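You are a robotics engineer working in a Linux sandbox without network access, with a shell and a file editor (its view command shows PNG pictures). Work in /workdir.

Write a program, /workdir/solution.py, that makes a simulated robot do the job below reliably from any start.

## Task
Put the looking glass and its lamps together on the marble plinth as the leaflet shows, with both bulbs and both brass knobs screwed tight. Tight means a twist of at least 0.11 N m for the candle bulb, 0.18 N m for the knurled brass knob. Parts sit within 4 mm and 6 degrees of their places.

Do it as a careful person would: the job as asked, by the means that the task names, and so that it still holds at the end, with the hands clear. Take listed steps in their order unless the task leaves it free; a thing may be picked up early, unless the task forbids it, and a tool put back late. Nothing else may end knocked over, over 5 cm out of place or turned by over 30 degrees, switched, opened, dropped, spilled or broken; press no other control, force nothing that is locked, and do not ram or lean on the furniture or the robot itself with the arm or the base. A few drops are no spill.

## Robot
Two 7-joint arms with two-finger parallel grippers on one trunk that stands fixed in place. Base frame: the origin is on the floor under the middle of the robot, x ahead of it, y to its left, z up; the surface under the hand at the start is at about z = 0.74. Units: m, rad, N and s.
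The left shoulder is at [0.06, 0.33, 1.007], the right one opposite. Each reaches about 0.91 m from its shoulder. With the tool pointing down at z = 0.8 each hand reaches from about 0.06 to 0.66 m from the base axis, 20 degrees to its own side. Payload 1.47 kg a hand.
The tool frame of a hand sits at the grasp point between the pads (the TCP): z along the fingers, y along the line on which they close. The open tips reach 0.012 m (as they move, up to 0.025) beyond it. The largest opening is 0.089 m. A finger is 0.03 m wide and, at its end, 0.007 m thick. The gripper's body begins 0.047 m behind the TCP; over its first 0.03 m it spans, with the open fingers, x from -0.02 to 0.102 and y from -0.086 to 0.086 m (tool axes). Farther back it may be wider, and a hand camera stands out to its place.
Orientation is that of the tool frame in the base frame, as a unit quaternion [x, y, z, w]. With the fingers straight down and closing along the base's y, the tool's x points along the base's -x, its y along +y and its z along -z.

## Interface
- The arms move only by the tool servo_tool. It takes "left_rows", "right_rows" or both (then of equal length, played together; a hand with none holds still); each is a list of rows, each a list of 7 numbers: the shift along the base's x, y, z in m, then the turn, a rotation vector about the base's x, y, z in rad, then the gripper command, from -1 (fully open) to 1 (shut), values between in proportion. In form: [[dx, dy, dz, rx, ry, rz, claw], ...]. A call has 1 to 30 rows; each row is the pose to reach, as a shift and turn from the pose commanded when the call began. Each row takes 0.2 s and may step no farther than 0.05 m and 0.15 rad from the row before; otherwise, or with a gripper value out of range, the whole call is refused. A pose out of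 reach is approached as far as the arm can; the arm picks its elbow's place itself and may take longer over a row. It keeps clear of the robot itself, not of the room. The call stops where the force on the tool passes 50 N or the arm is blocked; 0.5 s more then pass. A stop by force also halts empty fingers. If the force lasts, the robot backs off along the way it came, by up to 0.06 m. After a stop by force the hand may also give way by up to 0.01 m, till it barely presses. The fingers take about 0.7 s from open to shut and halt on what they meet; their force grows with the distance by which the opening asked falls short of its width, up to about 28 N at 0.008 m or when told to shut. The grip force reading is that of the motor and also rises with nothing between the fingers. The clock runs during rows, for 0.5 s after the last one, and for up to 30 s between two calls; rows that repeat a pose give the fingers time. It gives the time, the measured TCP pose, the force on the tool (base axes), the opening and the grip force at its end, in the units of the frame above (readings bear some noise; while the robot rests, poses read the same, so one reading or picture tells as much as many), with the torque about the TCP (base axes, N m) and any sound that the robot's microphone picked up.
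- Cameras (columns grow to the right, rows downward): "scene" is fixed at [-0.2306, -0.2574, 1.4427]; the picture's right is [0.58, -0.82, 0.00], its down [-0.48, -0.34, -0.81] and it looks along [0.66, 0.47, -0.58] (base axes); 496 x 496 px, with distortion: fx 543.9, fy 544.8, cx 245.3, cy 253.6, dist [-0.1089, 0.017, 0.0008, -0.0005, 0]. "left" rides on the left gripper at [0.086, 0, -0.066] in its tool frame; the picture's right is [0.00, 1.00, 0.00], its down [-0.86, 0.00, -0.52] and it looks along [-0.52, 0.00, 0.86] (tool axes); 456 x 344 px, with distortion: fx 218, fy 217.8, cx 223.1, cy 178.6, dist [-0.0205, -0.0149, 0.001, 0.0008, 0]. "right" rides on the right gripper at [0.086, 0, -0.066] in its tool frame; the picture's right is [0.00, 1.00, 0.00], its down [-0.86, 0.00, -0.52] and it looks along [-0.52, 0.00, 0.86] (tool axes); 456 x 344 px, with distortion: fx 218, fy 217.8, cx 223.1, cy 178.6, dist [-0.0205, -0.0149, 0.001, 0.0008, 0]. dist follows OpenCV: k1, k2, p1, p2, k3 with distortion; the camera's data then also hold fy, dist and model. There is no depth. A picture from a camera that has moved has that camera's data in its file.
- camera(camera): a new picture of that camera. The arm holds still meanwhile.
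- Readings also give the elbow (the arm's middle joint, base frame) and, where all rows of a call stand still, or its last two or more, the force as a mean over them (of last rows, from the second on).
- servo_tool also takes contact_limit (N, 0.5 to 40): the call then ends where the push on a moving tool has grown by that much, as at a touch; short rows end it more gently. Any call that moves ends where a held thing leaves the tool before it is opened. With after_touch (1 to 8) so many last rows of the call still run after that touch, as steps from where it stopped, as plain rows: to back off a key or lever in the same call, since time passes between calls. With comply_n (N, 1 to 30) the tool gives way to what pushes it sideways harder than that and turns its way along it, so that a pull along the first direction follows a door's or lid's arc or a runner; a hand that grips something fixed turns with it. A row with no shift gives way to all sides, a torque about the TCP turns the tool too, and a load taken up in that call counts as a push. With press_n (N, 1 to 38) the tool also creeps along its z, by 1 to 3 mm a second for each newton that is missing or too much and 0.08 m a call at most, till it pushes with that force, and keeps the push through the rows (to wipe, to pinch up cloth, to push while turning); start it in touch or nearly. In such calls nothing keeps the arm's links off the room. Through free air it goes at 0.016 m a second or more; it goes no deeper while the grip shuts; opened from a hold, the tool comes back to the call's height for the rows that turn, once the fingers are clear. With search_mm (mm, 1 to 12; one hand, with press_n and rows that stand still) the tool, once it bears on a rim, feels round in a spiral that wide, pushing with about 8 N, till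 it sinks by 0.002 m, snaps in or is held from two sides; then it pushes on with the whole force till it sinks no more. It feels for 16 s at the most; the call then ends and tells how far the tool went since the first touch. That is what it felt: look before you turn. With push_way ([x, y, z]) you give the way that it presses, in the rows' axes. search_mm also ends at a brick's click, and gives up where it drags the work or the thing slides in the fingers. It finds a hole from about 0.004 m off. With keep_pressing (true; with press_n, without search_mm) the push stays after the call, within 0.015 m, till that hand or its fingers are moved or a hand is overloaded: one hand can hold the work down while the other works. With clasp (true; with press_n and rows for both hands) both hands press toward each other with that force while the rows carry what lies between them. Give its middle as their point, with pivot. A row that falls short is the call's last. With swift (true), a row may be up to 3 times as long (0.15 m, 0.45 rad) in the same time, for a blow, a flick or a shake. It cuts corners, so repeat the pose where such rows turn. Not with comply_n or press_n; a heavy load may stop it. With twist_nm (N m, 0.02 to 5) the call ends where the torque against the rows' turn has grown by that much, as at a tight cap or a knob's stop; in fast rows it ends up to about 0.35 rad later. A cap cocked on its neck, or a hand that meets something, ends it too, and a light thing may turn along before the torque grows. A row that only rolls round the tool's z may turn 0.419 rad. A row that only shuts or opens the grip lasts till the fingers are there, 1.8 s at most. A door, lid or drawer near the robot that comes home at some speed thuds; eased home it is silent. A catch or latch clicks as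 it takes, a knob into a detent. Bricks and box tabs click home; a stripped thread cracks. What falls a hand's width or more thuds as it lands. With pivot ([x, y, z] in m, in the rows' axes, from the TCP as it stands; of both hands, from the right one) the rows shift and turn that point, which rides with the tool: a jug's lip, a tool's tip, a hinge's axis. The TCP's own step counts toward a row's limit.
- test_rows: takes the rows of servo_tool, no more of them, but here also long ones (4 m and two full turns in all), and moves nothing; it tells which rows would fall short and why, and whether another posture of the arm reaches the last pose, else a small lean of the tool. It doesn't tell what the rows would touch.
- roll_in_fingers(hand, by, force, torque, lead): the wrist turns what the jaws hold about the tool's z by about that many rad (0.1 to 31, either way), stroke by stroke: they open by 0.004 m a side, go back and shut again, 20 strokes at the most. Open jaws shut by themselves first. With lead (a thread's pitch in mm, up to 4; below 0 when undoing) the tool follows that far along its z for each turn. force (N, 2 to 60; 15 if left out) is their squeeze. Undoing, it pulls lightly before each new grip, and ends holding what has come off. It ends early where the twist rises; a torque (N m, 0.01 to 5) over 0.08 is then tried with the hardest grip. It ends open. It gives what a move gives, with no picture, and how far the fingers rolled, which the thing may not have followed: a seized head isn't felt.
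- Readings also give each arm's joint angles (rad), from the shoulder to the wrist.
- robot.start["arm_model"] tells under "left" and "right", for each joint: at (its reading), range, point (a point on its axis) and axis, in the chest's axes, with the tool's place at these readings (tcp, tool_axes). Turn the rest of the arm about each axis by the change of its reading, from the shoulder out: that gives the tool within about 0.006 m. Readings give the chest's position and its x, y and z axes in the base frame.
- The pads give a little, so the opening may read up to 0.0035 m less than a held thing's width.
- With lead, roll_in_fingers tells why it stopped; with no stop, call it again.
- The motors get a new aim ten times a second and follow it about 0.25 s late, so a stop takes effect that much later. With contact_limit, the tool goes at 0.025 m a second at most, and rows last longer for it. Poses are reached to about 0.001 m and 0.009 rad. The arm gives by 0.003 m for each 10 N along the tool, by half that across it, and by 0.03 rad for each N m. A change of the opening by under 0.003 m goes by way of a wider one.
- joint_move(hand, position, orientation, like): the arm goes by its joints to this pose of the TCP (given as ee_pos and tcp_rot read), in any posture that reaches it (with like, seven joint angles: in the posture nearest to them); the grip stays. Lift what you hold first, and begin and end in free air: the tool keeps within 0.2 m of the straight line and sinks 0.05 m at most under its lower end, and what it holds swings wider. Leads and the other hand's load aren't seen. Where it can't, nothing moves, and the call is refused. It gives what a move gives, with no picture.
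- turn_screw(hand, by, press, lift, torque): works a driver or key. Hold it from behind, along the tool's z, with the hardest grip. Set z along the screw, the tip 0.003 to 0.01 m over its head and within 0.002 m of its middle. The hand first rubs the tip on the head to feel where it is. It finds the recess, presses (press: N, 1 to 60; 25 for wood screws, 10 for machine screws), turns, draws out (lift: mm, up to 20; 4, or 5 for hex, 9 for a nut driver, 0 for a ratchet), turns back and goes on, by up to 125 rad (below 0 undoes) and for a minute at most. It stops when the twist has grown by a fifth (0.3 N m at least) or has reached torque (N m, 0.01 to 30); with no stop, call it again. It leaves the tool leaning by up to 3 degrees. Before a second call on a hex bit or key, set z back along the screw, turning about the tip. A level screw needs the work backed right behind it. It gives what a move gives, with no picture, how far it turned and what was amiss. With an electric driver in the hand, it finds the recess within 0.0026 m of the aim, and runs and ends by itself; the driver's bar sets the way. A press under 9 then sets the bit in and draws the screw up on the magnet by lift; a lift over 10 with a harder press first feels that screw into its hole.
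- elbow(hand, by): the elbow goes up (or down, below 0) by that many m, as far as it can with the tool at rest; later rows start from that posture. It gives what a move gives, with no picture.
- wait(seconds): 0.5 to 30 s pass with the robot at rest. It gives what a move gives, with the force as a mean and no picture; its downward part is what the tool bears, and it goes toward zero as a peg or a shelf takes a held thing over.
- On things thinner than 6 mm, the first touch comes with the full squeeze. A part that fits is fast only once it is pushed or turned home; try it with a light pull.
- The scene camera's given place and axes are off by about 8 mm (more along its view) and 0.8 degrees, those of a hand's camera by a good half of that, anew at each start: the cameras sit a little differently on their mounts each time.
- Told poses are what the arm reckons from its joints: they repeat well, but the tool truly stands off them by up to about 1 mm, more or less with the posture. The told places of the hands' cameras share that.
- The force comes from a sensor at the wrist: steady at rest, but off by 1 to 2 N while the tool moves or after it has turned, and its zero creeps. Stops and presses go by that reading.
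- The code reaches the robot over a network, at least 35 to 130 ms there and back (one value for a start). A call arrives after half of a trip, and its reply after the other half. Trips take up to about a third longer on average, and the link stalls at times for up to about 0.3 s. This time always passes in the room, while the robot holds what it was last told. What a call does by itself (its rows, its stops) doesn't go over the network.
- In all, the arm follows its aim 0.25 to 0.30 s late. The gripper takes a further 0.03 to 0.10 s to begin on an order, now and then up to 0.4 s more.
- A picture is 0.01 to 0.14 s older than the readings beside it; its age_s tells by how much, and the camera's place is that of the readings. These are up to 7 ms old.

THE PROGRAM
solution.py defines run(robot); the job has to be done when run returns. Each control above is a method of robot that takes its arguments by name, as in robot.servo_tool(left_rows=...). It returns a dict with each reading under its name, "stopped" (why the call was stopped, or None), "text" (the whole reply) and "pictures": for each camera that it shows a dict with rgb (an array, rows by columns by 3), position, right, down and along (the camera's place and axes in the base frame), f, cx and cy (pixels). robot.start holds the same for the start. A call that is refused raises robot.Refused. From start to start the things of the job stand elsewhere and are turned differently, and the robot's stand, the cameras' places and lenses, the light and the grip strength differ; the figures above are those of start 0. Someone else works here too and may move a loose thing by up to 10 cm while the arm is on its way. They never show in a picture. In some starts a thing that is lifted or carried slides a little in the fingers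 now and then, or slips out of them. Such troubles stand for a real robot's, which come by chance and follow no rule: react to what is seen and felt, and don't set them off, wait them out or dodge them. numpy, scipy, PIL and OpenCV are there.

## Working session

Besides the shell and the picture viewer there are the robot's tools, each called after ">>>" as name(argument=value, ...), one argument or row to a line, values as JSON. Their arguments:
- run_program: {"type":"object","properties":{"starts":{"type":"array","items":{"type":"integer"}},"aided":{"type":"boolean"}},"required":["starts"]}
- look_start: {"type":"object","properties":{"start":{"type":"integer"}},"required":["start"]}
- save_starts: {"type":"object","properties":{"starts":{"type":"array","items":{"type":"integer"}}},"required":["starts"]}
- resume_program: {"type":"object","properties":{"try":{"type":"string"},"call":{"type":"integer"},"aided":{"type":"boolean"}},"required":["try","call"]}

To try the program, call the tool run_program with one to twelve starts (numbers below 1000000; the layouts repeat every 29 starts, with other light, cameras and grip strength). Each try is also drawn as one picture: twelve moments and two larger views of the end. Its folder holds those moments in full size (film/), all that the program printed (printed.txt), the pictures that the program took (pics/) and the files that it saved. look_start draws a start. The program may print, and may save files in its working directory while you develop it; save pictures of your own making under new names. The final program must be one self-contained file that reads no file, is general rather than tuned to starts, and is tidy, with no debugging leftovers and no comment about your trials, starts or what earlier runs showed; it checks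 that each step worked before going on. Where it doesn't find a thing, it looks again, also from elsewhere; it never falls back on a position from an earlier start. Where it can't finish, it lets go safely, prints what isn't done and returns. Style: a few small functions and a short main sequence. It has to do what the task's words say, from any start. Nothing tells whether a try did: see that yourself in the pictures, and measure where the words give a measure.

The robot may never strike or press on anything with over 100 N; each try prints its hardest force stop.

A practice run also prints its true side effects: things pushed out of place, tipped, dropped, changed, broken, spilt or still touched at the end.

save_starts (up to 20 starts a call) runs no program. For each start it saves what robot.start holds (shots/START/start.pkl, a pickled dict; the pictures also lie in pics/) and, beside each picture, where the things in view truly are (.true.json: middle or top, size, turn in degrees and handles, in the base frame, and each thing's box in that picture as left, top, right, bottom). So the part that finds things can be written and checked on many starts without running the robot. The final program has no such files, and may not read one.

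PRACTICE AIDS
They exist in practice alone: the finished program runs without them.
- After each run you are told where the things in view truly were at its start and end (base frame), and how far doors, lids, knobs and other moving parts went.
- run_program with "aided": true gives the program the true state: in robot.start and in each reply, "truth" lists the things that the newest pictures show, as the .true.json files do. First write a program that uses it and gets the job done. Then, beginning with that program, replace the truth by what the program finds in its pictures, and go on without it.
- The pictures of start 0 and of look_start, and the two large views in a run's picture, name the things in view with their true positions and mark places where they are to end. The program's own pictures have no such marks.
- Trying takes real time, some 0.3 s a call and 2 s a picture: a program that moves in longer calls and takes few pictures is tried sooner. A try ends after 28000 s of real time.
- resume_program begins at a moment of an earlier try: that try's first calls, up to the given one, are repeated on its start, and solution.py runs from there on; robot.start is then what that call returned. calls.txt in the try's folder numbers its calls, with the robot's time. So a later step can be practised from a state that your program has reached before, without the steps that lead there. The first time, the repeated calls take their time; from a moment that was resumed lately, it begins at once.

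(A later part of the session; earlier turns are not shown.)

>>> run_program(
  starts=[224,225,226,227,228,229,230,231,232,233,234,235],
)

```text
start 224: the program ran to its end; ended at 379 s after 181 calls; force stops 0; side effects: none; picture: runs/040_start224/film.png
truly, at the start (base frame, m): frosted lamp shade middle [0.422, -0.21, 0.805], turned -68.0 degrees; grooved post middle [0.425, 0.468, 0.758], turned -90.0 degrees; frosted lamp shade middle [0.565, -0.134, 0.805], turned 81.0 degrees; grooved post middle [0.425, 0.398, 0.758], turned -90.0 degrees; two-sided mirror pane middle [0.585, 0.403, 0.823], turned -90.0 degrees; top rail middle [0.348, 0.301, 0.756], turned -176.0 degrees; candle bulb middle [0.603, 0.037, 0.794], turned -103.0 degrees; knurled brass knob middle [0.312, -0.057, 0.762], turned -31.0 degrees; candle bulb middle [0.657, -0.031, 0.766], turned -152.0 degrees; knurled brass knob middle [0.303, 0.061, 0.762], turned -161.0 degrees; marble plinth middle [0.515, 0.118, 0.778], turned -90.0 degrees; green felt board middle [0.455, 0.118, 0.756], turned -90.0 degrees; looking glass leaflet middle [0.764, 0.125, 0.873], turned -87.0 degrees
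truly, at the end (base frame, m): frosted lamp shade middle [0.422, -0.21, 0.805], turned -68.0 degrees; grooved post middle [0.425, 0.468, 0.758], turned -90.0 degrees; frosted lamp shade middle [0.565, -0.134, 0.805], turned 81.0 degrees; grooved post middle [0.425, 0.398, 0.758], turned -90.0 degrees; two-sided mirror pane middle [0.585, 0.403, 0.823], turned -90.0 degrees; top rail middle [0.348, 0.301, 0.756], turned -176.0 degrees; candle bulb middle [0.515, -0.016, 0.836], turned 168.0 degrees; knurled brass knob middle [0.312, -0.057, 0.762], turned -31.0 degrees; candle bulb middle [0.37, 0.011, 0.794], turned 157.0 degrees; knurled brass knob middle [0.303, 0.061, 0.762], turned -161.0 degrees; green felt board middle [0.455, 0.118, 0.756], turned -90.0 degrees; marble plinth middle [0.515, 0.118, 0.778], turned -90.0 degrees; looking glass leaflet middle [0.766, 0.125, 0.873], turned -87.0 degrees
Trying again: a pose is out of reach.
Trying again: a pose is out of reach.
Not done: a pose is out of reach; a bulb is not fitted; a shade is not fitted; a shade is not fitted; a post is not fitted; a post is not fitted; a pane is not fitted; a rail is not fitted; a knob is not fitted; a knob is not fitted.

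start 225: the program ran to its end; ended at 1726 s after 746 calls; force stops 0; side effects: none; picture: runs/040_start225/film.png
truly, at the start (base frame, m): frosted lamp shade middle [0.5, -0.106, 0.805], turned 15.0 degrees; grooved post middle [0.425, 0.468, 0.758], turned -90.0 degrees; frosted lamp shade middle [0.427, -0.226, 0.805], turned -131.0 degrees; grooved post middle [0.425, 0.398, 0.758], turned -90.0 degrees; two-sided mirror pane middle [0.585, 0.403, 0.823], turned -90.0 degrees; top rail middle [0.318, 0.083, 0.756], turned 94.0 degrees; candle bulb middle [0.414, 0.024, 0.794], turned 60.0 degrees; knurled brass knob middle [0.298, -0.2, 0.762], turned 110.0 degrees; candle bulb middle [0.605, -0.054, 0.794], turned 86.0 degrees; knurled brass knob middle [0.638, -0.174, 0.754], turned -149.0 degrees; marble plinth middle [0.515, 0.118, 0.778], turned -90.0 degrees; green felt board middle [0.455, 0.118, 0.756], turned -90.0 degrees; looking glass leaflet middle [0.768, 0.117, 0.873], turned -94.0 degrees
truly, at the end (base frame, m): frosted lamp shade middle [0.515, -0.016, 0.838], turned 15.0 degrees; grooved post middle [0.515, 0.192, 0.856], turned -93.0 degrees; frosted lamp shade middle [0.516, 0.252, 0.838], turned -103.0 degrees; grooved post middle [0.515, 0.044, 0.856], turned 88.0 degrees; two-sided mirror pane middle [0.515, 0.118, 0.853], turned -90.0 degrees; top rail middle [0.514, 0.118, 0.938], turned 90.0 degrees; candle bulb middle [0.515, 0.252, 0.837], turned -117.0 degrees; knurled brass knob middle [0.515, 0.192, 0.96], turned 106.0 degrees; candle bulb middle [0.515, -0.016, 0.837], turned 178.0 degrees; knurled brass knob middle [0.515, 0.044, 0.96], turned 179.0 degrees; pink t-shirt middle [0.734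, -0.406, 0.781], its own corners (two of the hem, then the upper outer ends) [[0.815, -0.41, 0.745], [0.729, -0.429, 0.746], [0.713, -0.324, 0.755], [0.792, -0.465, 0.75]], the middle of its top edge [0.639, -0.353, 0.745], 16% lying open; small washing tub middle [0.74, -0.402, 0.785], turned 90.0 degrees
truly, parts that move: pedal bin lid turns from 0 (shut) to 94 (open) degrees: -0 at the start, -0 to -0 on the way, -0 at the end
Trying again: the post is not where it was seen.
Trying again: the knob is not where it was seen.
The looking glass is put together.

start 226: the program ran to its end; ended at 2051 s after 956 calls; force stops 0; side effects: none; picture: runs/040_start226/film.png
truly, at the start (base frame, m): frosted lamp shade middle [0.523, -0.116, 0.805], turned 159.0 degrees; grooved post middle [0.375, 0.518, 0.758], turned -90.0 degrees; frosted lamp shade middle [0.356, -0.22, 0.805], turned 88.0 degrees; grooved post middle [0.375, 0.448, 0.758], turned -90.0 degrees; two-sided mirror pane middle [0.535, 0.453, 0.823], turned -90.0 degrees; top rail middle [0.383, 0.072, 0.756], turned -86.0 degrees; candle bulb middle [0.248, -0.165, 0.794], turned -70.0 degrees; knurled brass knob middle [0.541, -0.19, 0.762], turned 172.0 degrees; candle bulb middle [0.597, -0.122, 0.786], turned 12.0 degrees; knurled brass knob middle [0.345, 0.258, 0.762], turned -37.0 degrees; marble plinth middle [0.465, 0.168, 0.778], turned -90.0 degrees; green felt board middle [0.405, 0.168, 0.756], turned -90.0 degrees; looking glass leaflet middle [0.722, 0.201, 0.873], turned -97.0 degrees; pink t-shirt middle [0.684, -0.356, 0.781], its own corners (two of the hem, then the upper outer ends) [[0.765, -0.359, 0.745], [0.679, -0.379, 0.746], [0.664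, -0.274, 0.755], [0.742, -0.415, 0.75]], the middle of its top edge [0.589, -0.302, 0.745], 16% lying open; small washing tub middle [0.69, -0.352, 0.785], turned 90.0 degrees
truly, at the end (base frame, m): frosted lamp shade middle [0.464, 0.034, 0.838], turned -36.0 degrees; grooved post middle [0.464, 0.242, 0.856], turned -93.0 degrees; frosted lamp shade middle [0.464, 0.301, 0.838], turned -167.0 degrees; grooved post middle [0.465, 0.094, 0.856], turned 89.0 degrees; two-sided mirror pane middle [0.464, 0.168, 0.853], turned 91.0 degrees; top rail middle [0.463, 0.168, 0.938], turned -89.0 degrees; candle bulb middle [0.463, 0.302, 0.837], turned 119.0 degrees; knurled brass knob middle [0.464, 0.242, 0.96], turned -50.0 degrees; candle bulb middle [0.465, 0.034, 0.836], turned -169.0 degrees; knurled brass knob middle [0.465, 0.094, 0.96], turned 40.0 degrees; pink t-shirt middle [0.684, -0.356, 0.781], its own corners (two of the hem, then the upper outer ends) [[0.765, -0.359, 0.745], [0.679, -0.379, 0.746], [0.664, -0.274, 0.755], [0.742, -0.415, 0.75]], the middle of its top edge [0.589, -0.302, 0.745], 16% lying open; small washing tub middle [0.69, -0.352, 0.785], turned 90.0 degrees; looking glass leaflet middle [0.722, 0.201, 0.873], turned -97.0 degrees
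truly, parts that move: pedal bin lid turns from 0 (shut) to 94 (open) degrees: -0 at the start, -0 to -0 on the way, -0 at the end
Trying again: the rail slipped out of the fingers.
Trying again: the rail slipped out of the fingers.
Trying again: there is no way to take the rail.
Trying again: the knob slipped out of the fingers.
The looking glass is put together.

start 227: the program ran to its end; ended at 1721 s after 737 calls; force stops 0; side effects: none; picture: runs/040_start227/film.png
truly, at the start (base frame, m): frosted lamp shade middle [0.578, -0.22, 0.805], turned 115.0 degrees; grooved post middle [0.425, 0.468, 0.758], turned -90.0 degrees; frosted lamp shade middle [0.48, -0.25, 0.805], turned -174.0 degrees; grooved post middle [0.425, 0.398, 0.758], turned -90.0 degrees; two-sided mirror pane middle [0.585, 0.403, 0.823], turned -90.0 degrees; top rail middle [0.401, 0.023, 0.756], turned 99.0 degrees; candle bulb middle [0.466, -0.097, 0.794], turned 166.0 degrees; knurled brass knob middle [0.282, -0.269, 0.754], turned -120.0 degrees; candle bulb middle [0.411, -0.174, 0.794], turned -155.0 degrees; knurled brass knob middle [0.422, 0.24, 0.762], turned 80.0 degrees; green felt board middle [0.455, 0.118, 0.756], turned -90.0 degrees; marble plinth middle [0.515, 0.118, 0.778], turned -90.0 degrees
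truly, at the end (base frame, m): frosted lamp shade middle [0.515, -0.016, 0.838], turned -171.0 degrees; grooved post middle [0.515, 0.192, 0.856], turned -93.0 degrees; frosted lamp shade middle [0.515, 0.252, 0.838], turned 157.0 degrees; grooved post middle [0.515, 0.045, 0.856], turned 88.0 degrees; two-sided mirror pane middle [0.515, 0.118, 0.853], turned 90.0 degrees; top rail middle [0.515, 0.118, 0.938], turned -89.0 degrees; candle bulb middle [0.515, -0.016, 0.836], turned 167.0 degrees; knurled brass knob middle [0.515, 0.192, 0.96], turned 39.0 degrees; candle bulb middle [0.515, 0.252, 0.836], turned -19.0 degrees; knurled brass knob middle [0.515, 0.045, 0.96], turned -102.0 degrees; pink t-shirt middle [0.734, -0.406, 0.781], its own corners (two of the hem, then the upper outer ends) [[0.815, -0.409, 0.745], [0.729, -0.429, 0.746], [0.714, -0.324, 0.755], [0.792, -0.465, 0.75]], the middle of its top edge [0.639, -0.352, 0.745], 16% lying open; small washing tub middle [0.74, -0.402, 0.785], turned 90.0 degrees
truly, parts that move: pedal bin lid turns from 0 (shut) to 94 (open) degrees: -0 at the start, -0 to -0 on the way, -0 at the end
The looking glass is put together.

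start 228: the program ran to its end; ended at 1912 s after 818 calls; force stops 0; side effects: none; picture: runs/040_start228/film.png
truly, at the start (base frame, m): frosted lamp shade middle [0.383, -0.019, 0.805], turned 159.0 degrees; grooved post middle [0.425, 0.468, 0.758], turned -90.0 degrees; frosted lamp shade middle [0.505, -0.37, 0.766], turned -2.0 degrees; grooved post middle [0.425, 0.398, 0.758], turned -90.0 degrees; two-sided mirror pane middle [0.585, 0.403, 0.823], turned -90.0 degrees; top rail middle [0.367, 0.115, 0.756], turned 180.0 degrees; candle bulb middle [0.313, -0.212, 0.794], turned 85.0 degrees; knurled brass knob middle [0.419, 0.265, 0.762], turned -1.0 degrees; candle bulb middle [0.428, -0.113, 0.794], turned -74.0 degrees; knurled brass knob middle [0.656, 0.082, 0.754], turned -148.0 degrees; green felt board middle [0.455, 0.118, 0.756], turned -90.0 degrees; marble plinth middle [0.515, 0.118, 0.778], turned -90.0 degrees
truly, at the end (base frame, m): frosted lamp shade middle [0.516, -0.016, 0.838], turned -67.0 degrees; grooved post middle [0.515, 0.192, 0.856], turned -93.0 degrees; frosted lamp shade middle [0.515, 0.252, 0.838], turned 26.0 degrees; grooved post middle [0.515, 0.045, 0.856], turned 88.0 degrees; two-sided mirror pane middle [0.515, 0.118, 0.853], turned -90.0 degrees; top rail middle [0.515, 0.118, 0.938], turned 90.0 degrees; candle bulb middle [0.515, 0.252, 0.837], turned 103.0 degrees; knurled brass knob middle [0.516, 0.192, 0.96], turned 137.0 degrees; candle bulb middle [0.515, -0.016, 0.837], turned -57.0 degrees; knurled brass knob middle [0.515, 0.045, 0.96], turned -154.0 degrees; pink t-shirt middle [0.734, -0.406, 0.781], its own corners (two of the hem, then the upper outer ends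) [[0.815, -0.409, 0.745], [0.729, -0.429, 0.746], [0.714, -0.324, 0.755], [0.792, -0.465, 0.75]], the middle of its top edge [0.639, -0.352, 0.745], 16% lying open; small washing tub middle [0.74, -0.402, 0.785], turned 90.0 degrees
truly, parts that move: pedal bin lid turns from 0 (shut) to 94 (open) degrees: -0 at the start, -0 to -0 on the way, -0 at the end
The looking glass is put together.

start 229: the program ran to its end; ended at 1825 s after 758 calls; force stops 0; side effects: none; picture: runs/040_start229/film.png
truly, at the start (base frame, m): frosted lamp shade middle [0.547, -0.101, 0.805], turned 80.0 degrees; grooved post middle [0.375, 0.518, 0.758], turned -90.0 degrees; frosted lamp shade middle [0.385, -0.301, 0.797], turned -144.0 degrees; grooved post middle [0.375, 0.448, 0.758], turned -90.0 degrees; two-sided mirror pane middle [0.535, 0.453, 0.823], turned -90.0 degrees; top rail middle [0.26, 0.26, 0.756], turned -55.0 degrees; candle bulb middle [0.371, 0.151, 0.794], turned -169.0 degrees; knurled brass knob middle [0.55, 0.212, 0.762], turned 148.0 degrees; candle bulb middle [0.273, -0.148, 0.794], turned -172.0 degrees; knurled brass knob middle [0.398, -0.035, 0.762], turned -14.0 degrees; marble plinth middle [0.465, 0.168, 0.778], turned -90.0 degrees; green felt board middle [0.405, 0.168, 0.756], turned -90.0 degrees; looking glass leaflet middle [0.71, 0.188, 0.873], turned -90.0 degrees; pink t-shirt middle [0.684, -0.356, 0.781], its own corners (two of the hem, then the upper outer ends) [[0.765, -0.359, 0.745], [0.679, -0.379, 0.746], [0.664, -0.274, 0.755], [0.742, -0.415, 0.75]], the middle of its top edge [0.589, -0.302, 0.745], 16% lying open; small washing tub middle [0.69, -0.352, 0.785], turned 90.0 degrees
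truly, at the end (base frame, m): frosted lamp shade middle [0.466, 0.034, 0.838], turned -114.0 degrees; grooved post middle [0.465, 0.242, 0.856], turned -93.0 degrees; frosted lamp shade middle [0.465, 0.302, 0.838], turned -115.0 degrees; grooved post middle [0.465, 0.095, 0.856], turned 88.0 degrees; two-sided mirror pane middle [0.465, 0.168, 0.853], turned 90.0 degrees; top rail middle [0.464, 0.168, 0.938], turned -90.0 degrees; candle bulb middle [0.465, 0.034, 0.836], turned 147.0 degrees; knurled brass knob middle [0.465, 0.095, 0.96], turned -48.0 degrees; candle bulb middle [0.465, 0.302, 0.837], turned -64.0 degrees; knurled brass knob middle [0.465, 0.242, 0.96], turned -63.0 degrees; pink t-shirt middle [0.684, -0.356, 0.781], its own corners (two of the hem, then the upper outer ends) [[0.765, -0.359, 0.745], [0.679, -0.379, 0.746], [0.664, -0.274, 0.755], [0.742, -0.415, 0.75]], the middle of its top edge [0.589, -0.302, 0.745], 16% lying open; small washing tub middle [0.69, -0.352, 0.785], turned 90.0 degrees; looking glass leaflet middle [0.71, 0.188, 0.873], turned -90.0 degrees
truly, parts that move: pedal bin lid turns from 0 (shut) to 94 (open) degrees: -0 at the start, -0 to -0 on the way, -0 at the end
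The looking glass is put together.

start 230: the program ran to its end; ended at 1981 s after 866 calls; force stops 0; side effects: none; picture: runs/040_start230/film.png
truly, at the start (base frame, m): frosted lamp shade middle [0.489, -0.179, 0.805], turned -132.0 degrees; grooved post middle [0.375, 0.468, 0.758], turned -90.0 degrees; frosted lamp shade middle [0.333, -0.354, 0.766], turned -177.0 degrees; grooved post middle [0.375, 0.398, 0.758], turned -90.0 degrees; two-sided mirror pane middle [0.535, 0.403, 0.823], turned -90.0 degrees; top rail middle [0.303, 0.254, 0.756], turned 103.0 degrees; candle bulb middle [0.276, -0.032, 0.794], turned -6.0 degrees; knurled brass knob middle [0.252, -0.258, 0.762], turned 73.0 degrees; candle bulb middle [0.329, -0.099, 0.794], turned 159.0 degrees; knurled brass knob middle [0.231, -0.174, 0.754], turned 100.0 degrees; marble plinth middle [0.465, 0.118, 0.778], turned -90.0 degrees; green felt board middle [0.405, 0.118, 0.756], turned -90.0 degrees; looking glass leaflet middle [0.736, 0.134, 0.873], turned -91.0 degrees; pink t-shirt middle [0.684, -0.406, 0.781], its own corners (two of the hem, then the upper outer ends) [[0.765, -0.409, 0.745], [0.679, -0.429, 0.746], [0.664, -0.324, 0.755], [0.742, -0.465, 0.75]], the middle of its top edge [0.589, -0.352, 0.745], 16% lying open; small washing tub middle [0.69, -0.402, 0.785], turned 90.0 degrees
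truly, at the end (base frame, m): frosted lamp shade middle [0.465, -0.016, 0.838], turned 153.0 degrees; grooved post middle [0.465, 0.193, 0.856], turned -93.0 degrees; frosted lamp shade middle [0.465, 0.253, 0.838], turned 164.0 degrees; grooved post middle [0.465, 0.046, 0.856], turned 88.0 degrees; two-sided mirror pane middle [0.465, 0.119, 0.853], turned 90.0 degrees; top rail middle [0.465, 0.12, 0.938], turned -89.0 degrees; candle bulb middle [0.464, 0.253, 0.837], turned -2.0 degrees; knurled brass knob middle [0.465, 0.193, 0.96], turned 60.0 degrees; candle bulb middle [0.465, -0.015, 0.836], turned -96.0 degrees; knurled brass knob middle [0.465, 0.046, 0.96], turned -101.0 degrees; pink t-shirt middle [0.684, -0.406, 0.781], its own corners (two of the hem, then the upper outer ends) [[0.765, -0.409, 0.745], [0.679, -0.429, 0.746], [0.664, -0.324, 0.755], [0.742, -0.465, 0.75]], the middle of its top edge [0.589, -0.352, 0.745], 16% lying open; small washing tub middle [0.69, -0.402, 0.785], turned 90.0 degrees; looking glass leaflet middle [0.736, 0.134, 0.873], turned -91.0 degrees
Trying again: the rail slipped out of the fingers.
Trying again: the knob slipped out of the fingers.
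The looking glass is put together.

start 231: the program ran to its end; ended at 1687 s after 723 calls; force stops 0; side effects: none; picture: runs/040_start231/film.png
truly, at the start (base frame, m): frosted lamp shade middle [0.409, 0.039, 0.805], turned -168.0 degrees; grooved post middle [0.525, 0.568, 0.758], turned -90.0 degrees; frosted lamp shade middle [0.598, -0.251, 0.797], turned 168.0 degrees; grooved post middle [0.525, 0.498, 0.758], turned -90.0 degrees; two-sided mirror pane middle [0.685, 0.503, 0.823], turned -90.0 degrees; top rail middle [0.446, 0.16, 0.756], turned -1.0 degrees; candle bulb middle [0.587, -0.029, 0.794], turned 152.0 degrees; knurled brass knob middle [0.706, 0.33, 0.762], turned -90.0 degrees; candle bulb middle [0.663, -0.13, 0.794], turned -127.0 degrees; knurled brass knob middle [0.711, 0.256, 0.762], turned 9.0 degrees; green felt board middle [0.555, 0.218, 0.756], turned -90.0 degrees; marble plinth middle [0.615, 0.218, 0.778], turned -90.0 degrees
truly, at the end (base frame, m): frosted lamp shade middle [0.615, 0.085, 0.838], turned -64.0 degrees; grooved post middle [0.615, 0.292, 0.856], turned -93.0 degrees; frosted lamp shade middle [0.615, 0.351, 0.838], turned 124.0 degrees; grooved post middle [0.615, 0.145, 0.856], turned 88.0 degrees; two-sided mirror pane middle [0.615, 0.218, 0.853], turned 90.0 degrees; top rail middle [0.615, 0.218, 0.938], turned -89.0 degrees; candle bulb middle [0.615, 0.084, 0.837], turned 155.0 degrees; knurled brass knob middle [0.615, 0.291, 0.96], turned 180.0 degrees; candle bulb middle [0.615, 0.352, 0.836], turned -170.0 degrees; knurled brass knob middle [0.615, 0.145, 0.96], turned -101.0 degrees; pink t-shirt middle [0.834, -0.306, 0.781], its own corners (two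 of the hem, then the upper outer ends) [[0.915, -0.309, 0.745], [0.829, -0.329, 0.746], [0.813, -0.224, 0.755], [0.892, -0.365, 0.75]], the middle of its top edge [0.739, -0.252, 0.745], 16% lying open; marble plinth middle [0.615, 0.218, 0.778], turned -90.0 degrees; looking glass leaflet middle [0.884, 0.287, 0.873], turned -86.0 degrees; small washing tub middle [0.84, -0.302, 0.785], turned 90.0 degrees; green felt board middle [0.555, 0.218, 0.756], turned -90.0 degrees
truly, parts that move: pedal bin lid turns from 0 (shut) to 94 (open) degrees: -0 at the start, -0 to -0 on the way, -0 at the end
The looking glass is put together.

start 232: the program ran to its end; ended at 1758 s after 755 calls; force stops 0; side effects: none; picture: runs/040_start232/film.png
truly, at the start (base frame, m): frosted lamp shade middle [0.326, 0.123, 0.805], turned -113.0 degrees; grooved post middle [0.375, 0.568, 0.758], turned -90.0 degrees; frosted lamp shade middle [0.413, 0.0, 0.805], turned 95.0 degrees; grooved post middle [0.375, 0.498, 0.758], turned -90.0 degrees; two-sided mirror pane middle [0.535, 0.503, 0.823], turned -90.0 degrees; top rail middle [0.36, 0.276, 0.756], turned 102.0 degrees; candle bulb middle [0.546, 0.178, 0.794], turned 65.0 degrees; knurled brass knob middle [0.391, -0.141, 0.762], turned -78.0 degrees; candle bulb middle [0.269, -0.183, 0.786], turned -145.0 degrees; knurled brass knob middle [0.46, -0.083, 0.762], turned -58.0 degrees; marble plinth middle [0.465, 0.218, 0.778], turned -90.0 degrees; green felt board middle [0.405, 0.218, 0.756], turned -90.0 degrees; looking glass leaflet middle [0.719, 0.194, 0.873], turned -96.0 degrees
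truly, at the end (base frame, m): frosted lamp shade middle [0.465, 0.353, 0.838], turned 92.0 degrees; grooved post middle [0.465, 0.293, 0.856], turned -93.0 degrees; frosted lamp shade middle [0.465, 0.084, 0.838], turned -168.0 degrees; grooved post middle [0.466, 0.146, 0.856], turned 88.0 degrees; two-sided mirror pane middle [0.465, 0.219, 0.853], turned -89.0 degrees; top rail middle [0.464, 0.219, 0.938], turned 90.0 degrees; candle bulb middle [0.465, 0.085, 0.837], turned -172.0 degrees; knurled brass knob middle [0.466, 0.293, 0.96], turned 136.0 degrees; candle bulb middle [0.464, 0.353, 0.837], turned -23.0 degrees; knurled brass knob middle [0.466, 0.146, 0.961], turned -95.0 degrees; pink t-shirt middle [0.684, -0.306, 0.781], its own corners (two of the hem, then the upper outer ends) [[0.765, -0.309, 0.745], [0.679, -0.329, 0.746], [0.663, -0.224, 0.755], [0.742, -0.365, 0.75]], the middle of its top edge [0.589, -0.252, 0.745], 16% lying open; small washing tub middle [0.69, -0.302, 0.785], turned 90.0 degrees; looking glass leaflet middle [0.719, 0.194, 0.873], turned -96.0 degrees; marble plinth middle [0.465, 0.219, 0.778], turned -90.0 degrees
truly, parts that move: pedal bin lid turns from 0 (shut) to 94 (open) degrees: -0 at the start, -0 to -0 on the way, -0 at the end
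Trying again: the shade does not go into its place.
The looking glass is put together.

start 233: the program ran to its end; ended at 1703 s after 736 calls; force stops 0; side effects: none; picture: runs/040_start233/film.png
truly, at the start (base frame, m): frosted lamp shade middle [0.3, -0.028, 0.805], turned -118.0 degrees; grooved post middle [0.425, 0.468, 0.758], turned -90.0 degrees; frosted lamp shade middle [0.547, -0.119, 0.805], turned 111.0 degrees; grooved post middle [0.425, 0.398, 0.758], turned -90.0 degrees; two-sided mirror pane middle [0.585, 0.403, 0.823], turned -90.0 degrees; top rail middle [0.374, 0.136, 0.756], turned -139.0 degrees; candle bulb middle [0.411, -0.068, 0.794], turned -88.0 degrees; knurled brass knob middle [0.481, -0.241, 0.762], turned -143.0 degrees; candle bulb middle [0.607, -0.237, 0.794], turned 45.0 degrees; knurled brass knob middle [0.405, -0.344, 0.752], turned -73.0 degrees; marble plinth middle [0.515, 0.118, 0.778], turned -90.0 degrees; green felt board middle [0.455, 0.118, 0.756], turned -90.0 degrees; looking glass leaflet middle [0.766, 0.057, 0.873], turned -94.0 degrees
truly, at the end (base frame, m): frosted lamp shade middle [0.515, 0.253, 0.838], turned -103.0 degrees; grooved post middle [0.515, 0.192, 0.856], turned -93.0 degrees; frosted lamp shade middle [0.516, -0.016, 0.838], turned -8.0 degrees; grooved post middle [0.515, 0.044, 0.856], turned 88.0 degrees; two-sided mirror pane middle [0.515, 0.119, 0.853], turned 91.0 degrees; top rail middle [0.515, 0.118, 0.938], turned -89.0 degrees; candle bulb middle [0.515, -0.016, 0.837], turned 155.0 degrees; knurled brass knob middle [0.515, 0.044, 0.96], turned -147.0 degrees; candle bulb middle [0.515, 0.252, 0.837], turned -26.0 degrees; knurled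 brass knob middle [0.515, 0.192, 0.96], turned 89.0 degrees; pink t-shirt middle [0.734, -0.406, 0.781], its own corners (two of the hem, then the upper outer ends) [[0.815, -0.409, 0.745], [0.729, -0.429, 0.746], [0.714, -0.324, 0.755], [0.792, -0.465, 0.75]], the middle of its top edge [0.639, -0.352, 0.745], 16% lying open; small washing tub middle [0.74, -0.402, 0.785], turned 90.0 degrees
truly, parts that move: pedal bin lid turns from 0 (shut) to 94 (open) degrees: -0 at the start, -0 to -0 on the way, -0 at the end
The looking glass is put together.

start 234: the program ran to its end; ended at 1857 s after 811 calls; force stops 0; side effects: none; picture: runs/040_start234/film.png
truly, at the start (base frame, m): frosted lamp shade middle [0.596, -0.119, 0.805], turned 92.0 degrees; grooved post middle [0.425, 0.468, 0.758], turned -90.0 degrees; frosted lamp shade middle [0.466, -0.231, 0.805], turned 48.0 degrees; grooved post middle [0.425, 0.398, 0.758], turned -90.0 degrees; two-sided mirror pane middle [0.585, 0.403, 0.823], turned -90.0 degrees; top rail middle [0.319, 0.164, 0.756], turned 84.0 degrees; candle bulb middle [0.622, -0.22, 0.786], turned -73.0 degrees; knurled brass knob middle [0.478, -0.09, 0.762], turned -22.0 degrees; candle bulb middle [0.298, -0.209, 0.794], turned -125.0 degrees; knurled brass knob middle [0.394, 0.116, 0.762], turned 72.0 degrees; marble plinth middle [0.515, 0.118, 0.778], turned -90.0 degrees; green felt board middle [0.455, 0.118, 0.756], turned -90.0 degrees
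truly, at the end (base frame, m): frosted lamp shade middle [0.516, -0.016, 0.838], turned -13.0 degrees; grooved post middle [0.515, 0.191, 0.856], turned -93.0 degrees; frosted lamp shade middle [0.515, 0.252, 0.838], turned -162.0 degrees; two-sided mirror pane middle [0.515, 0.117, 0.853], turned 90.0 degrees; top rail middle [0.514, 0.118, 0.938], turned -90.0 degrees; candle bulb middle [0.515, -0.016, 0.837], turned 109.0 degrees; knurled brass knob middle [0.516, 0.191, 0.961], turned 175.0 degrees; candle bulb middle [0.515, 0.252, 0.837], turned -33.0 degrees; knurled brass knob middle [0.516, 0.045, 0.96], turned -35.0 degrees; pink t-shirt middle [0.734, -0.406, 0.781], its own corners (two of the hem, then the upper outer ends) [[0.815, -0.409, 0.745], [0.729, -0.429, 0.746], [0.714, -0.324, 0.755], [0.792, -0.465, 0.75]], the middle of its top edge [0.639, -0.352, 0.745], 16% lying open; small washing tub middle [0.74, -0.402, 0.785], turned 90.0 degrees; looking glass leaflet middle [0.779, 0.179, 0.873], turned -99.0 degrees
truly, parts that move: pedal bin lid turns from 0 (shut) to 94 (open) degrees: -0 at the start, -0 to -0 on the way, -0 at the end
Trying again: the post is not where it was seen.
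The looking glass is put together.

start 235: the program ran to its end; ended at 2026 s after 840 calls; force stops 0; side effects: none; picture: runs/040_start235/film.png
truly, at the start (base frame, m): frosted lamp shade middle [0.514, -0.304, 0.766], turned 172.0 degrees; grooved post middle [0.525, 0.518, 0.758], turned -90.0 degrees; frosted lamp shade middle [0.621, -0.113, 0.805], turned -117.0 degrees; grooved post middle [0.525, 0.448, 0.758], turned -90.0 degrees; two-sided mirror pane middle [0.685, 0.453, 0.823], turned -90.0 degrees; top rail middle [0.461, 0.16, 0.756], turned -35.0 degrees; candle bulb middle [0.695, 0.153, 0.794], turned -107.0 degrees; knurled brass knob middle [0.492, 0.026, 0.762], turned -132.0 degrees; candle bulb middle [0.743, -0.106, 0.758], turned -78.0 degrees; knurled brass knob middle [0.504, -0.111, 0.762], turned 154.0 degrees; green felt board middle [0.555, 0.168, 0.756], turned -90.0 degrees; marble plinth middle [0.615, 0.168, 0.778], turned -90.0 degrees
truly, at the end (base frame, m): frosted lamp shade middle [0.616, 0.302, 0.838], turned 139.0 degrees; grooved post middle [0.615, 0.242, 0.856], turned -93.0 degrees; frosted lamp shade middle [0.615, 0.034, 0.838], turned 33.0 degrees; grooved post middle [0.615, 0.094, 0.856], turned 88.0 degrees; two-sided mirror pane middle [0.615, 0.168, 0.853], turned -89.0 degrees; top rail middle [0.615, 0.167, 0.938], turned 91.0 degrees; candle bulb middle [0.615, 0.034, 0.837], turned 136.0 degrees; knurled brass knob middle [0.615, 0.094, 0.96], turned 87.0 degrees; candle bulb middle [0.615, 0.302, 0.837], turned 77.0 degrees; knurled brass knob middle [0.615, 0.242, 0.96], turned 13.0 degrees; pink t-shirt middle [0.834, -0.356, 0.781], its own corners (two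 of the hem, then the upper outer ends) [[0.915, -0.36, 0.745], [0.829, -0.379, 0.746], [0.813, -0.274, 0.755], [0.892, -0.415, 0.75]], the middle of its top edge [0.739, -0.303, 0.745], 16% lying open; small washing tub middle [0.84, -0.352, 0.785], turned 90.0 degrees; marble plinth middle [0.615, 0.168, 0.778], turned -90.0 degrees; looking glass leaflet middle [0.872, 0.214, 0.873], turned -90.0 degrees
truly, parts that move: pedal bin lid turns from 0 (shut) to 94 (open) degrees: -0 at the start, -0 to -0 on the way, -0 at the end
The looking glass is put together.
```

```bash
cd /workdir && cmp solution.py dev/solution_040.py && echo same && wc -l src/*.py && ls runs/040_start224 && tail -30 runs/040_start224/calls.txt | cut -c1-220
```

```text
same
  161 src/a_base.py
  167 src/b_see.py
  156 src/c_find.py
  242 src/d_arm.py
  324 src/e_bench.py
  287 src/f_task.py
 1337 total
calls.txt
film
film.png
pics
printed.txt
solution.py
152 322.5 s servo_tool
153 324.4 s joint_move
154 327.1 s servo_tool
155 328.1 s wait
156 328.1 s camera
157 329.4 s servo_tool
158 331.1 s servo_tool
159 337.3 s servo_tool
160 338.6 s joint_move
161 341.1 s servo_tool
162 342.1 s wait
163 342.2 s camera
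164 343.4 s servo_tool
165 346.2 s servo_tool
166 347.2 s wait
167 347.3 s camera
168 348.7 s servo_tool
169 349.9 s servo_tool
170 350.8 s servo_tool
171 353.6 s servo_tool
172 355.4 s joint_move
173 357.1 s joint_move
174 359.7 s servo_tool
175 361.9 s servo_tool
176 364.6 s servo_tool
177 365.6 s servo_tool
178 366.6 s servo_tool
179 367.9 s servo_tool
180 369.4 s servo_tool
181 379.4 s servo_tool
```

```bash
cd /workdir && cat src/d_arm.py
```

```text
# ---------------------------------------------------------------- arms

FULL_OPENING, TRAVEL_HEIGHT, WRIST = 0.0889, 1.05, np.array([0, 0, -0.25])
HOUSING = np.array([[75, 0, 0], [69, 30, 18], [63, 60, 36], [0, 120, 78]]) / 1000    # left of, along and over the elbow


class Arm:
    """An arm with its gripper and camera. `aim` is the pose last commanded, `load` the part held (tool frame)."""

    def __init__(self, robot, side):
        self.robot, self.side, self.reply = robot, side, robot.start
        model, chest = robot.start["arm_model"][side], np.array(robot.start["chest axes"])
        self.zero, self.limits = np.array(model["at"]), np.array(model["range"]) + [0.06, -0.06]
        self.axes, self.pivots = model["axis"] @ chest, model["point"] @ chest + robot.start["chest position"]
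        self.axes /= norm(self.axes, axis=1)[:, None]
        self.shoulder, self.outward = self.pivots[0], np.sign(self.pivots[0, 1])
        self.home = self.aim = self.pose
        self.lane = -0.22, 0.55             # how far toward its own side the wrist may go, near the trunk
        self.corner = 0.08, 0.44, 1.35      # of the clothes rail on the left wall
        self.mount = shift(0.0863, 0, -0.066) @ turn(y=-31.13) @ turn(z=90)
        self.claw, self.load, self.white = -1.0, None, None

    @property
    def pose(self):
        rotation = Rotation.from_quat(self.reply[self.side + "_tcp_rot"])
        return twist([*self.reply[self.side + "_ee_pos"], *rotation.as_rotvec()])

    @property
    def opening(self):
        return self.reply[self.side + "_gripper_width"]

    @property
    def joints(self):
        return np.array(self.reply[self.side + "_joint angles"])

    def forward(self, joints):
        """The tool's pose and the joints' axes and pivots at these angles."""
        link, axes, pivots = shift(), [], []
        for axis, pivot, angle in zip(self.axes, self.pivots, joints - self.zero):
            axes.append(link[:3, :3] @ axis)
            pivots.append(apply(link, pivot))
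            link = link @ twist([*pivot, *axis * angle]) @ shift(*-pivot)
        return link @ self.home, np.array(axes), np.array(pivots)

    def inverse(self, pose, joints):
        """Joint angles for a pose, from a guess whose third angle is kept; None if the arm would be fully stretched."""
        for _ in range(30):
            tool, axes, pivots = self.forward(joints)
            miss = gap(tool, pose) * [1, 1, 1, 0.3, 0.3, 0.3]
            if norm(miss) < 3e-4:
                span = norm(pivots[3] - pivots[0]) + norm(pivots[5] - pivots[3])
                return joints if 0.17 < norm(pivots[5] - pivots[0]) < span - 0.008 and abs(joints[6]) < 2.95 else None
            rates = np.c_[np.cross(axes, tool[:3, 3] - pivots), 0.3 * axes]
            rates[2] = 0
            step = rates @ np.linalg.solve(rates.T @ rates + 1e-4 * np.eye(6), miss)
            joints = joints + step / max(1, abs(step[:6]).max() / 0.4)
            joints = np.r_[np.clip(joints[:6], *self.limits[:6].T), (joints[6] + np.pi) % (2 * np.pi) - np.pi]

    def elbow_room(self, joints):
        """How far the forearm's housing, which bulges to the elbow's left, is from the corner that it keeps out of."""
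        _, axes, pivots = self.forward(joints)
        housing = pivots[3] + HOUSING @ [axes[3], -axes[4], np.cross(axes[3], axes[4])]
        return norm(np.clip(housing - self.corner, [0, -1, -1], [1, 0, 1]), axis=1).min() - 0.065

    def posture(self, pose):
        """Joint angles for a pose, or None. The elbow is up, and swung inward where that gives it more room."""
        wrist = apply(pose, WRIST) - self.shoulder
        guess = np.array([-self.outward * np.radians(heading(wrist)), 0, 0, 1.9, 0, 1.2, 0])
        guess[6] = self.outward * gap(self.forward(guess)[0], pose)[5]
        joints = self.inverse(pose, guess) if norm(wrist) < 0.73 else None
        for _ in range(3):
            if joints is None or self.elbow_room(joints) > 0.08:
                return joints
            swung = self.inverse(pose, joints + np.sign(joints[1]) * np.array([0.3, 0, -0.3, 0, 0, 0, 0]))
            if swung is None or swung[1] * joints[1] < 0 or self.elbow_room(swung) < self.elbow_room(joints):
                break
            joints = swung
        return joints if self.elbow_room(joints) > 0.03 else None

    def call(self, control, **arguments):
        """Runs a control and gives why it stopped, if it did."""
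        try:
            self.reply = getattr(self.robot, control)(**arguments)
        except self.robot.Refused as refusal:
            raise Refusal(f"{control} was refused: {refusal}") from None
        if self.load and self.opening < self.load.kind.width / 2:
            lost, self.load, self.aim = self.load.kind, None, self.pose
            self.grip(lost.width)
            raise Trouble(f"the {lost.name} slipped out of the fingers")
        return self.reply["stopped"]

    def glide(self, *poses, step=0.025, touch=None):
        """Moves straight through poses; with `touch`, only until the push grows by that many N. Tells if it did."""
        way, limit = [self.aim], {"contact_limit": touch} if touch else {}
        for pose in poses:
            start, whole = way[-1], gap(way[-1], pose)
            count = int(np.ceil(max(norm(whole[:3]), norm(whole[3:]) / 4) / step - 1e-3))
            way += [moved(start, whole * (i + 1) / count) for i in range(count)]
        for first in range(0, len(way) - 1, 30):
            rows = [[*gap(self.aim, pose).tolist(), self.claw] for pose in way[first + 1:first + 31]]
            stopped = self.call("servo_tool", **{self.side + "_rows": rows}, **limit)
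            if not stopped:
                self.aim = way[first + len(rows)]
            elif "row's line" in stopped:
                start, end = way[first + int(re.search(r"row (\d+)", stopped)[1]) - 1:][:2]
                row = gap(start, end)
                along = gap(start, self.pose)[:3] @ row[:3] / (row[:3] @ row[:3] + 1e-12)
                self.aim = moved(start, np.r_[row[:3] * along, row[3:] * np.clip(along, 0, 1)])
                return True
            else:
                self.aim = self.pose
                if "blocked" in stopped and not touch:
                    self.glide(way[first], touch=10)
                raise Trouble(stopped)
        return False

    def swing(self, pose, joints):
        orientation = Rotation.from_matrix(pose[:3, :3]).as_quat()
        stopped = self.call("joint_move", hand=self.side, position=pose[:3, 3].tolist(),
                            orientation=orientation.tolist(), like=joints.tolist())
        self.aim = self.pose if stopped else pose
        if stopped:
            raise Trouble(stopped)

    def jump(self, pose):
        """Goes to a pose by the joints: in one swing or, where the robot finds no way for that, in two."""
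        joints = self.posture(pose)
        if joints is None:
            raise Trouble("a pose is out of reach")
        try:
            self.swing(pose, joints)
        except Refusal:
            halfway = (self.joints + joints) / 2
            self.swing(self.forward(halfway)[0], halfway)
            self.swing(pose, joints)

    def route(self, joints, poses, count):
        """Joint angles on the way from these through poses, so many to each; none if a pose is out of reach."""
        stops = [joints, *map(self.posture, poses)]
        if any(stop is None for stop in stops):
            return []
        return list(np.vstack(np.linspace(stops[:-1], stops[1:], count + 1)[1:]))

    def risk(self, poses, height):
        """Grows as the elbow lacks room, or the tool sinks under a height, if the arm jumps through these poses."""
        return max((max(0, 0.03 - self.elbow_room(q), (height - 0.02 - self.forward(q)[0][2, 3]) / 3)
                    for q in self.route(self.joints, poses, 8)), default=np.inf)

    def within_reach(self, pose, most):
        """This pose, drawn toward the middle of the arm's range as need be; unchanged if `most` is too little."""
        out = (apply(pose, WRIST) - self.shoulder) * [1, 1, 0]
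        direction = np.sign(0.45 - norm(out)) * out / norm(out)
        drawn = (shift(*direction * pull) @ pose for pull in np.arange(0, most, 0.015))
        return next((p for p in drawn if self.posture(p) is not None), pose)

    def climb(self, pose, height):
        """Poses from this one up to a height."""
        way = [pose]
        while way[-1][2, 3] < height - 0.001:
            way.append(self.within_reach(shift(z=min(0.05, height - way[-1][2, 3])) @ way[-1], 0.05))
        return way

    def in_lane(self, pose):
        """Whether the wrist is clear of the trunk, the other arm and the wall."""
        ahead, aside, _ = apply(pose, WRIST) * [1, self.outward, 1]
        inner, outer = self.lane[0], self.lane[1] + np.clip(ahead - 0.42, 0, 0.08)
        return ahead > 0.19 and inner < aside < outer and pose[1, 3] * self.outward > inner - 0.05

    def can_descend(self, pose):
        """Whether the arm can come straight down to a pose and back off again in one posture."""
        joints = self.posture(pose)
        above, behind = self.climb(shift(z=0.06) @ pose, 1.11), self.climb(pose @ shift(z=-0.04), TRAVEL_HEIGHT)
        way = self.route(joints, above + behind[::-1], 2)
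        return bool(way) and all(self.elbow_room(q) > 0.03 and abs(q[5]) > 0.12 and abs(q[6]) < 2.7 for q in way)

    def reaches(self, pose, obstacles):
        """Whether the hand can work at a pose, with the forearm clear of obstacles."""
        joints = self.posture(pose) if self.in_lane(pose) else None
        if joints is None:
            return False
        forearm = np.linspace(*self.forward(joints)[2][[5, 3]], 9)
        return forearm[0, 2] > TABLE + 0.09 and obstacles.query(forearm)[0].min() > 0.075 and self.can_descend(pose)

    def detours(self, pose, height):
        """Yields lists of stops on the way to a pose, the most direct first."""
        yield [pose]
        halfway = self.climb(self.forward((self.joints + self.posture(pose)) / 2)[0], height)[-1]
        asides = [shift(x, y) for y in (0, -0.1, -0.2, -0.3) for x in (0, 0.07, -0.07, 0.14)]
        yield from ([aside @ halfway, pose] for aside in asides)
        yield from ([aside @ self.aim, aside @ pose, pose] for aside in asides)

    def travel(self, pose, height=TRAVEL_HEIGHT):
        """Goes up to a height, across by a way that leaves the elbow room, and down to a pose."""
        self.glide(*self.climb(self.aim, height))
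        *way, top = self.climb(pose, height)
        best, least = [], max(0.018, 0.032 - self.elbow_room(self.joints))
        for stops in self.detours(top, height) if self.posture(top) is not None else []:
            if least and (risk := self.risk(stops, height)) < least:
                best, least = stops, risk
        if not best:
            raise Trouble("a pose is out of reach")
        for stop in best:
            self.jump(stop)
        self.glide(*way[::-1])

    def hop(self, pose):
        """Goes to a pose without rising if the hand stays near it all the way; else travels there."""
        strays = [norm(gap(pose, self.forward(q)[0])[:3]) for q in self.route(self.joints, [pose], 8)]
        direct = self.risk([pose], pose[2, 3]) == 0 and max(strays) < 0.1
        (self.jump if direct else self.travel)(pose)

    def unfold(self):
        """Reaches straight ahead, which draws the elbow forward, and takes up the usual posture."""
        (x, y, z), unwind = self.aim[:3, 3], -self.outward * self.joints[6] / 3
        ahead = moved(self.aim, [0.62 - x, np.clip(y, -0.3, 0.3) - y, 1.07 - z, 0, 0, unwind])
        self.glide(self.within_reach(ahead, 0.1))
        self.jump(self.aim)

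    def park(self):
        rest = shift(0.62, 0.48 * self.outward, 1.07) @ DOWN
        if norm(gap(self.aim, rest)) > 0.01:
            self.travel(rest)

    def grip(self, opening):
        before, self.claw = self.claw, max(1 - 2 * opening / FULL_OPENING, -1.0)
        if self.claw != before:
            self.call("servo_tool", **{self.side + "_rows": [[0.0] * 6 + [self.claw]]})

    def look(self):
        self.call("wait", seconds=0.5)
        return View(self, self.robot.camera(camera=self.side)["pictures"][self.side])

    def bring(self, *poses, **how):
        """Glides so that the part held goes through these poses."""
        return self.glide(*[pose @ inv(self.load.pose) for pose in poses], **how)

    def let_go(self):
        kind, self.load = self.load.kind, None
        self.grip(kind.width + 0.005)
        self.grip(kind.gape)
```

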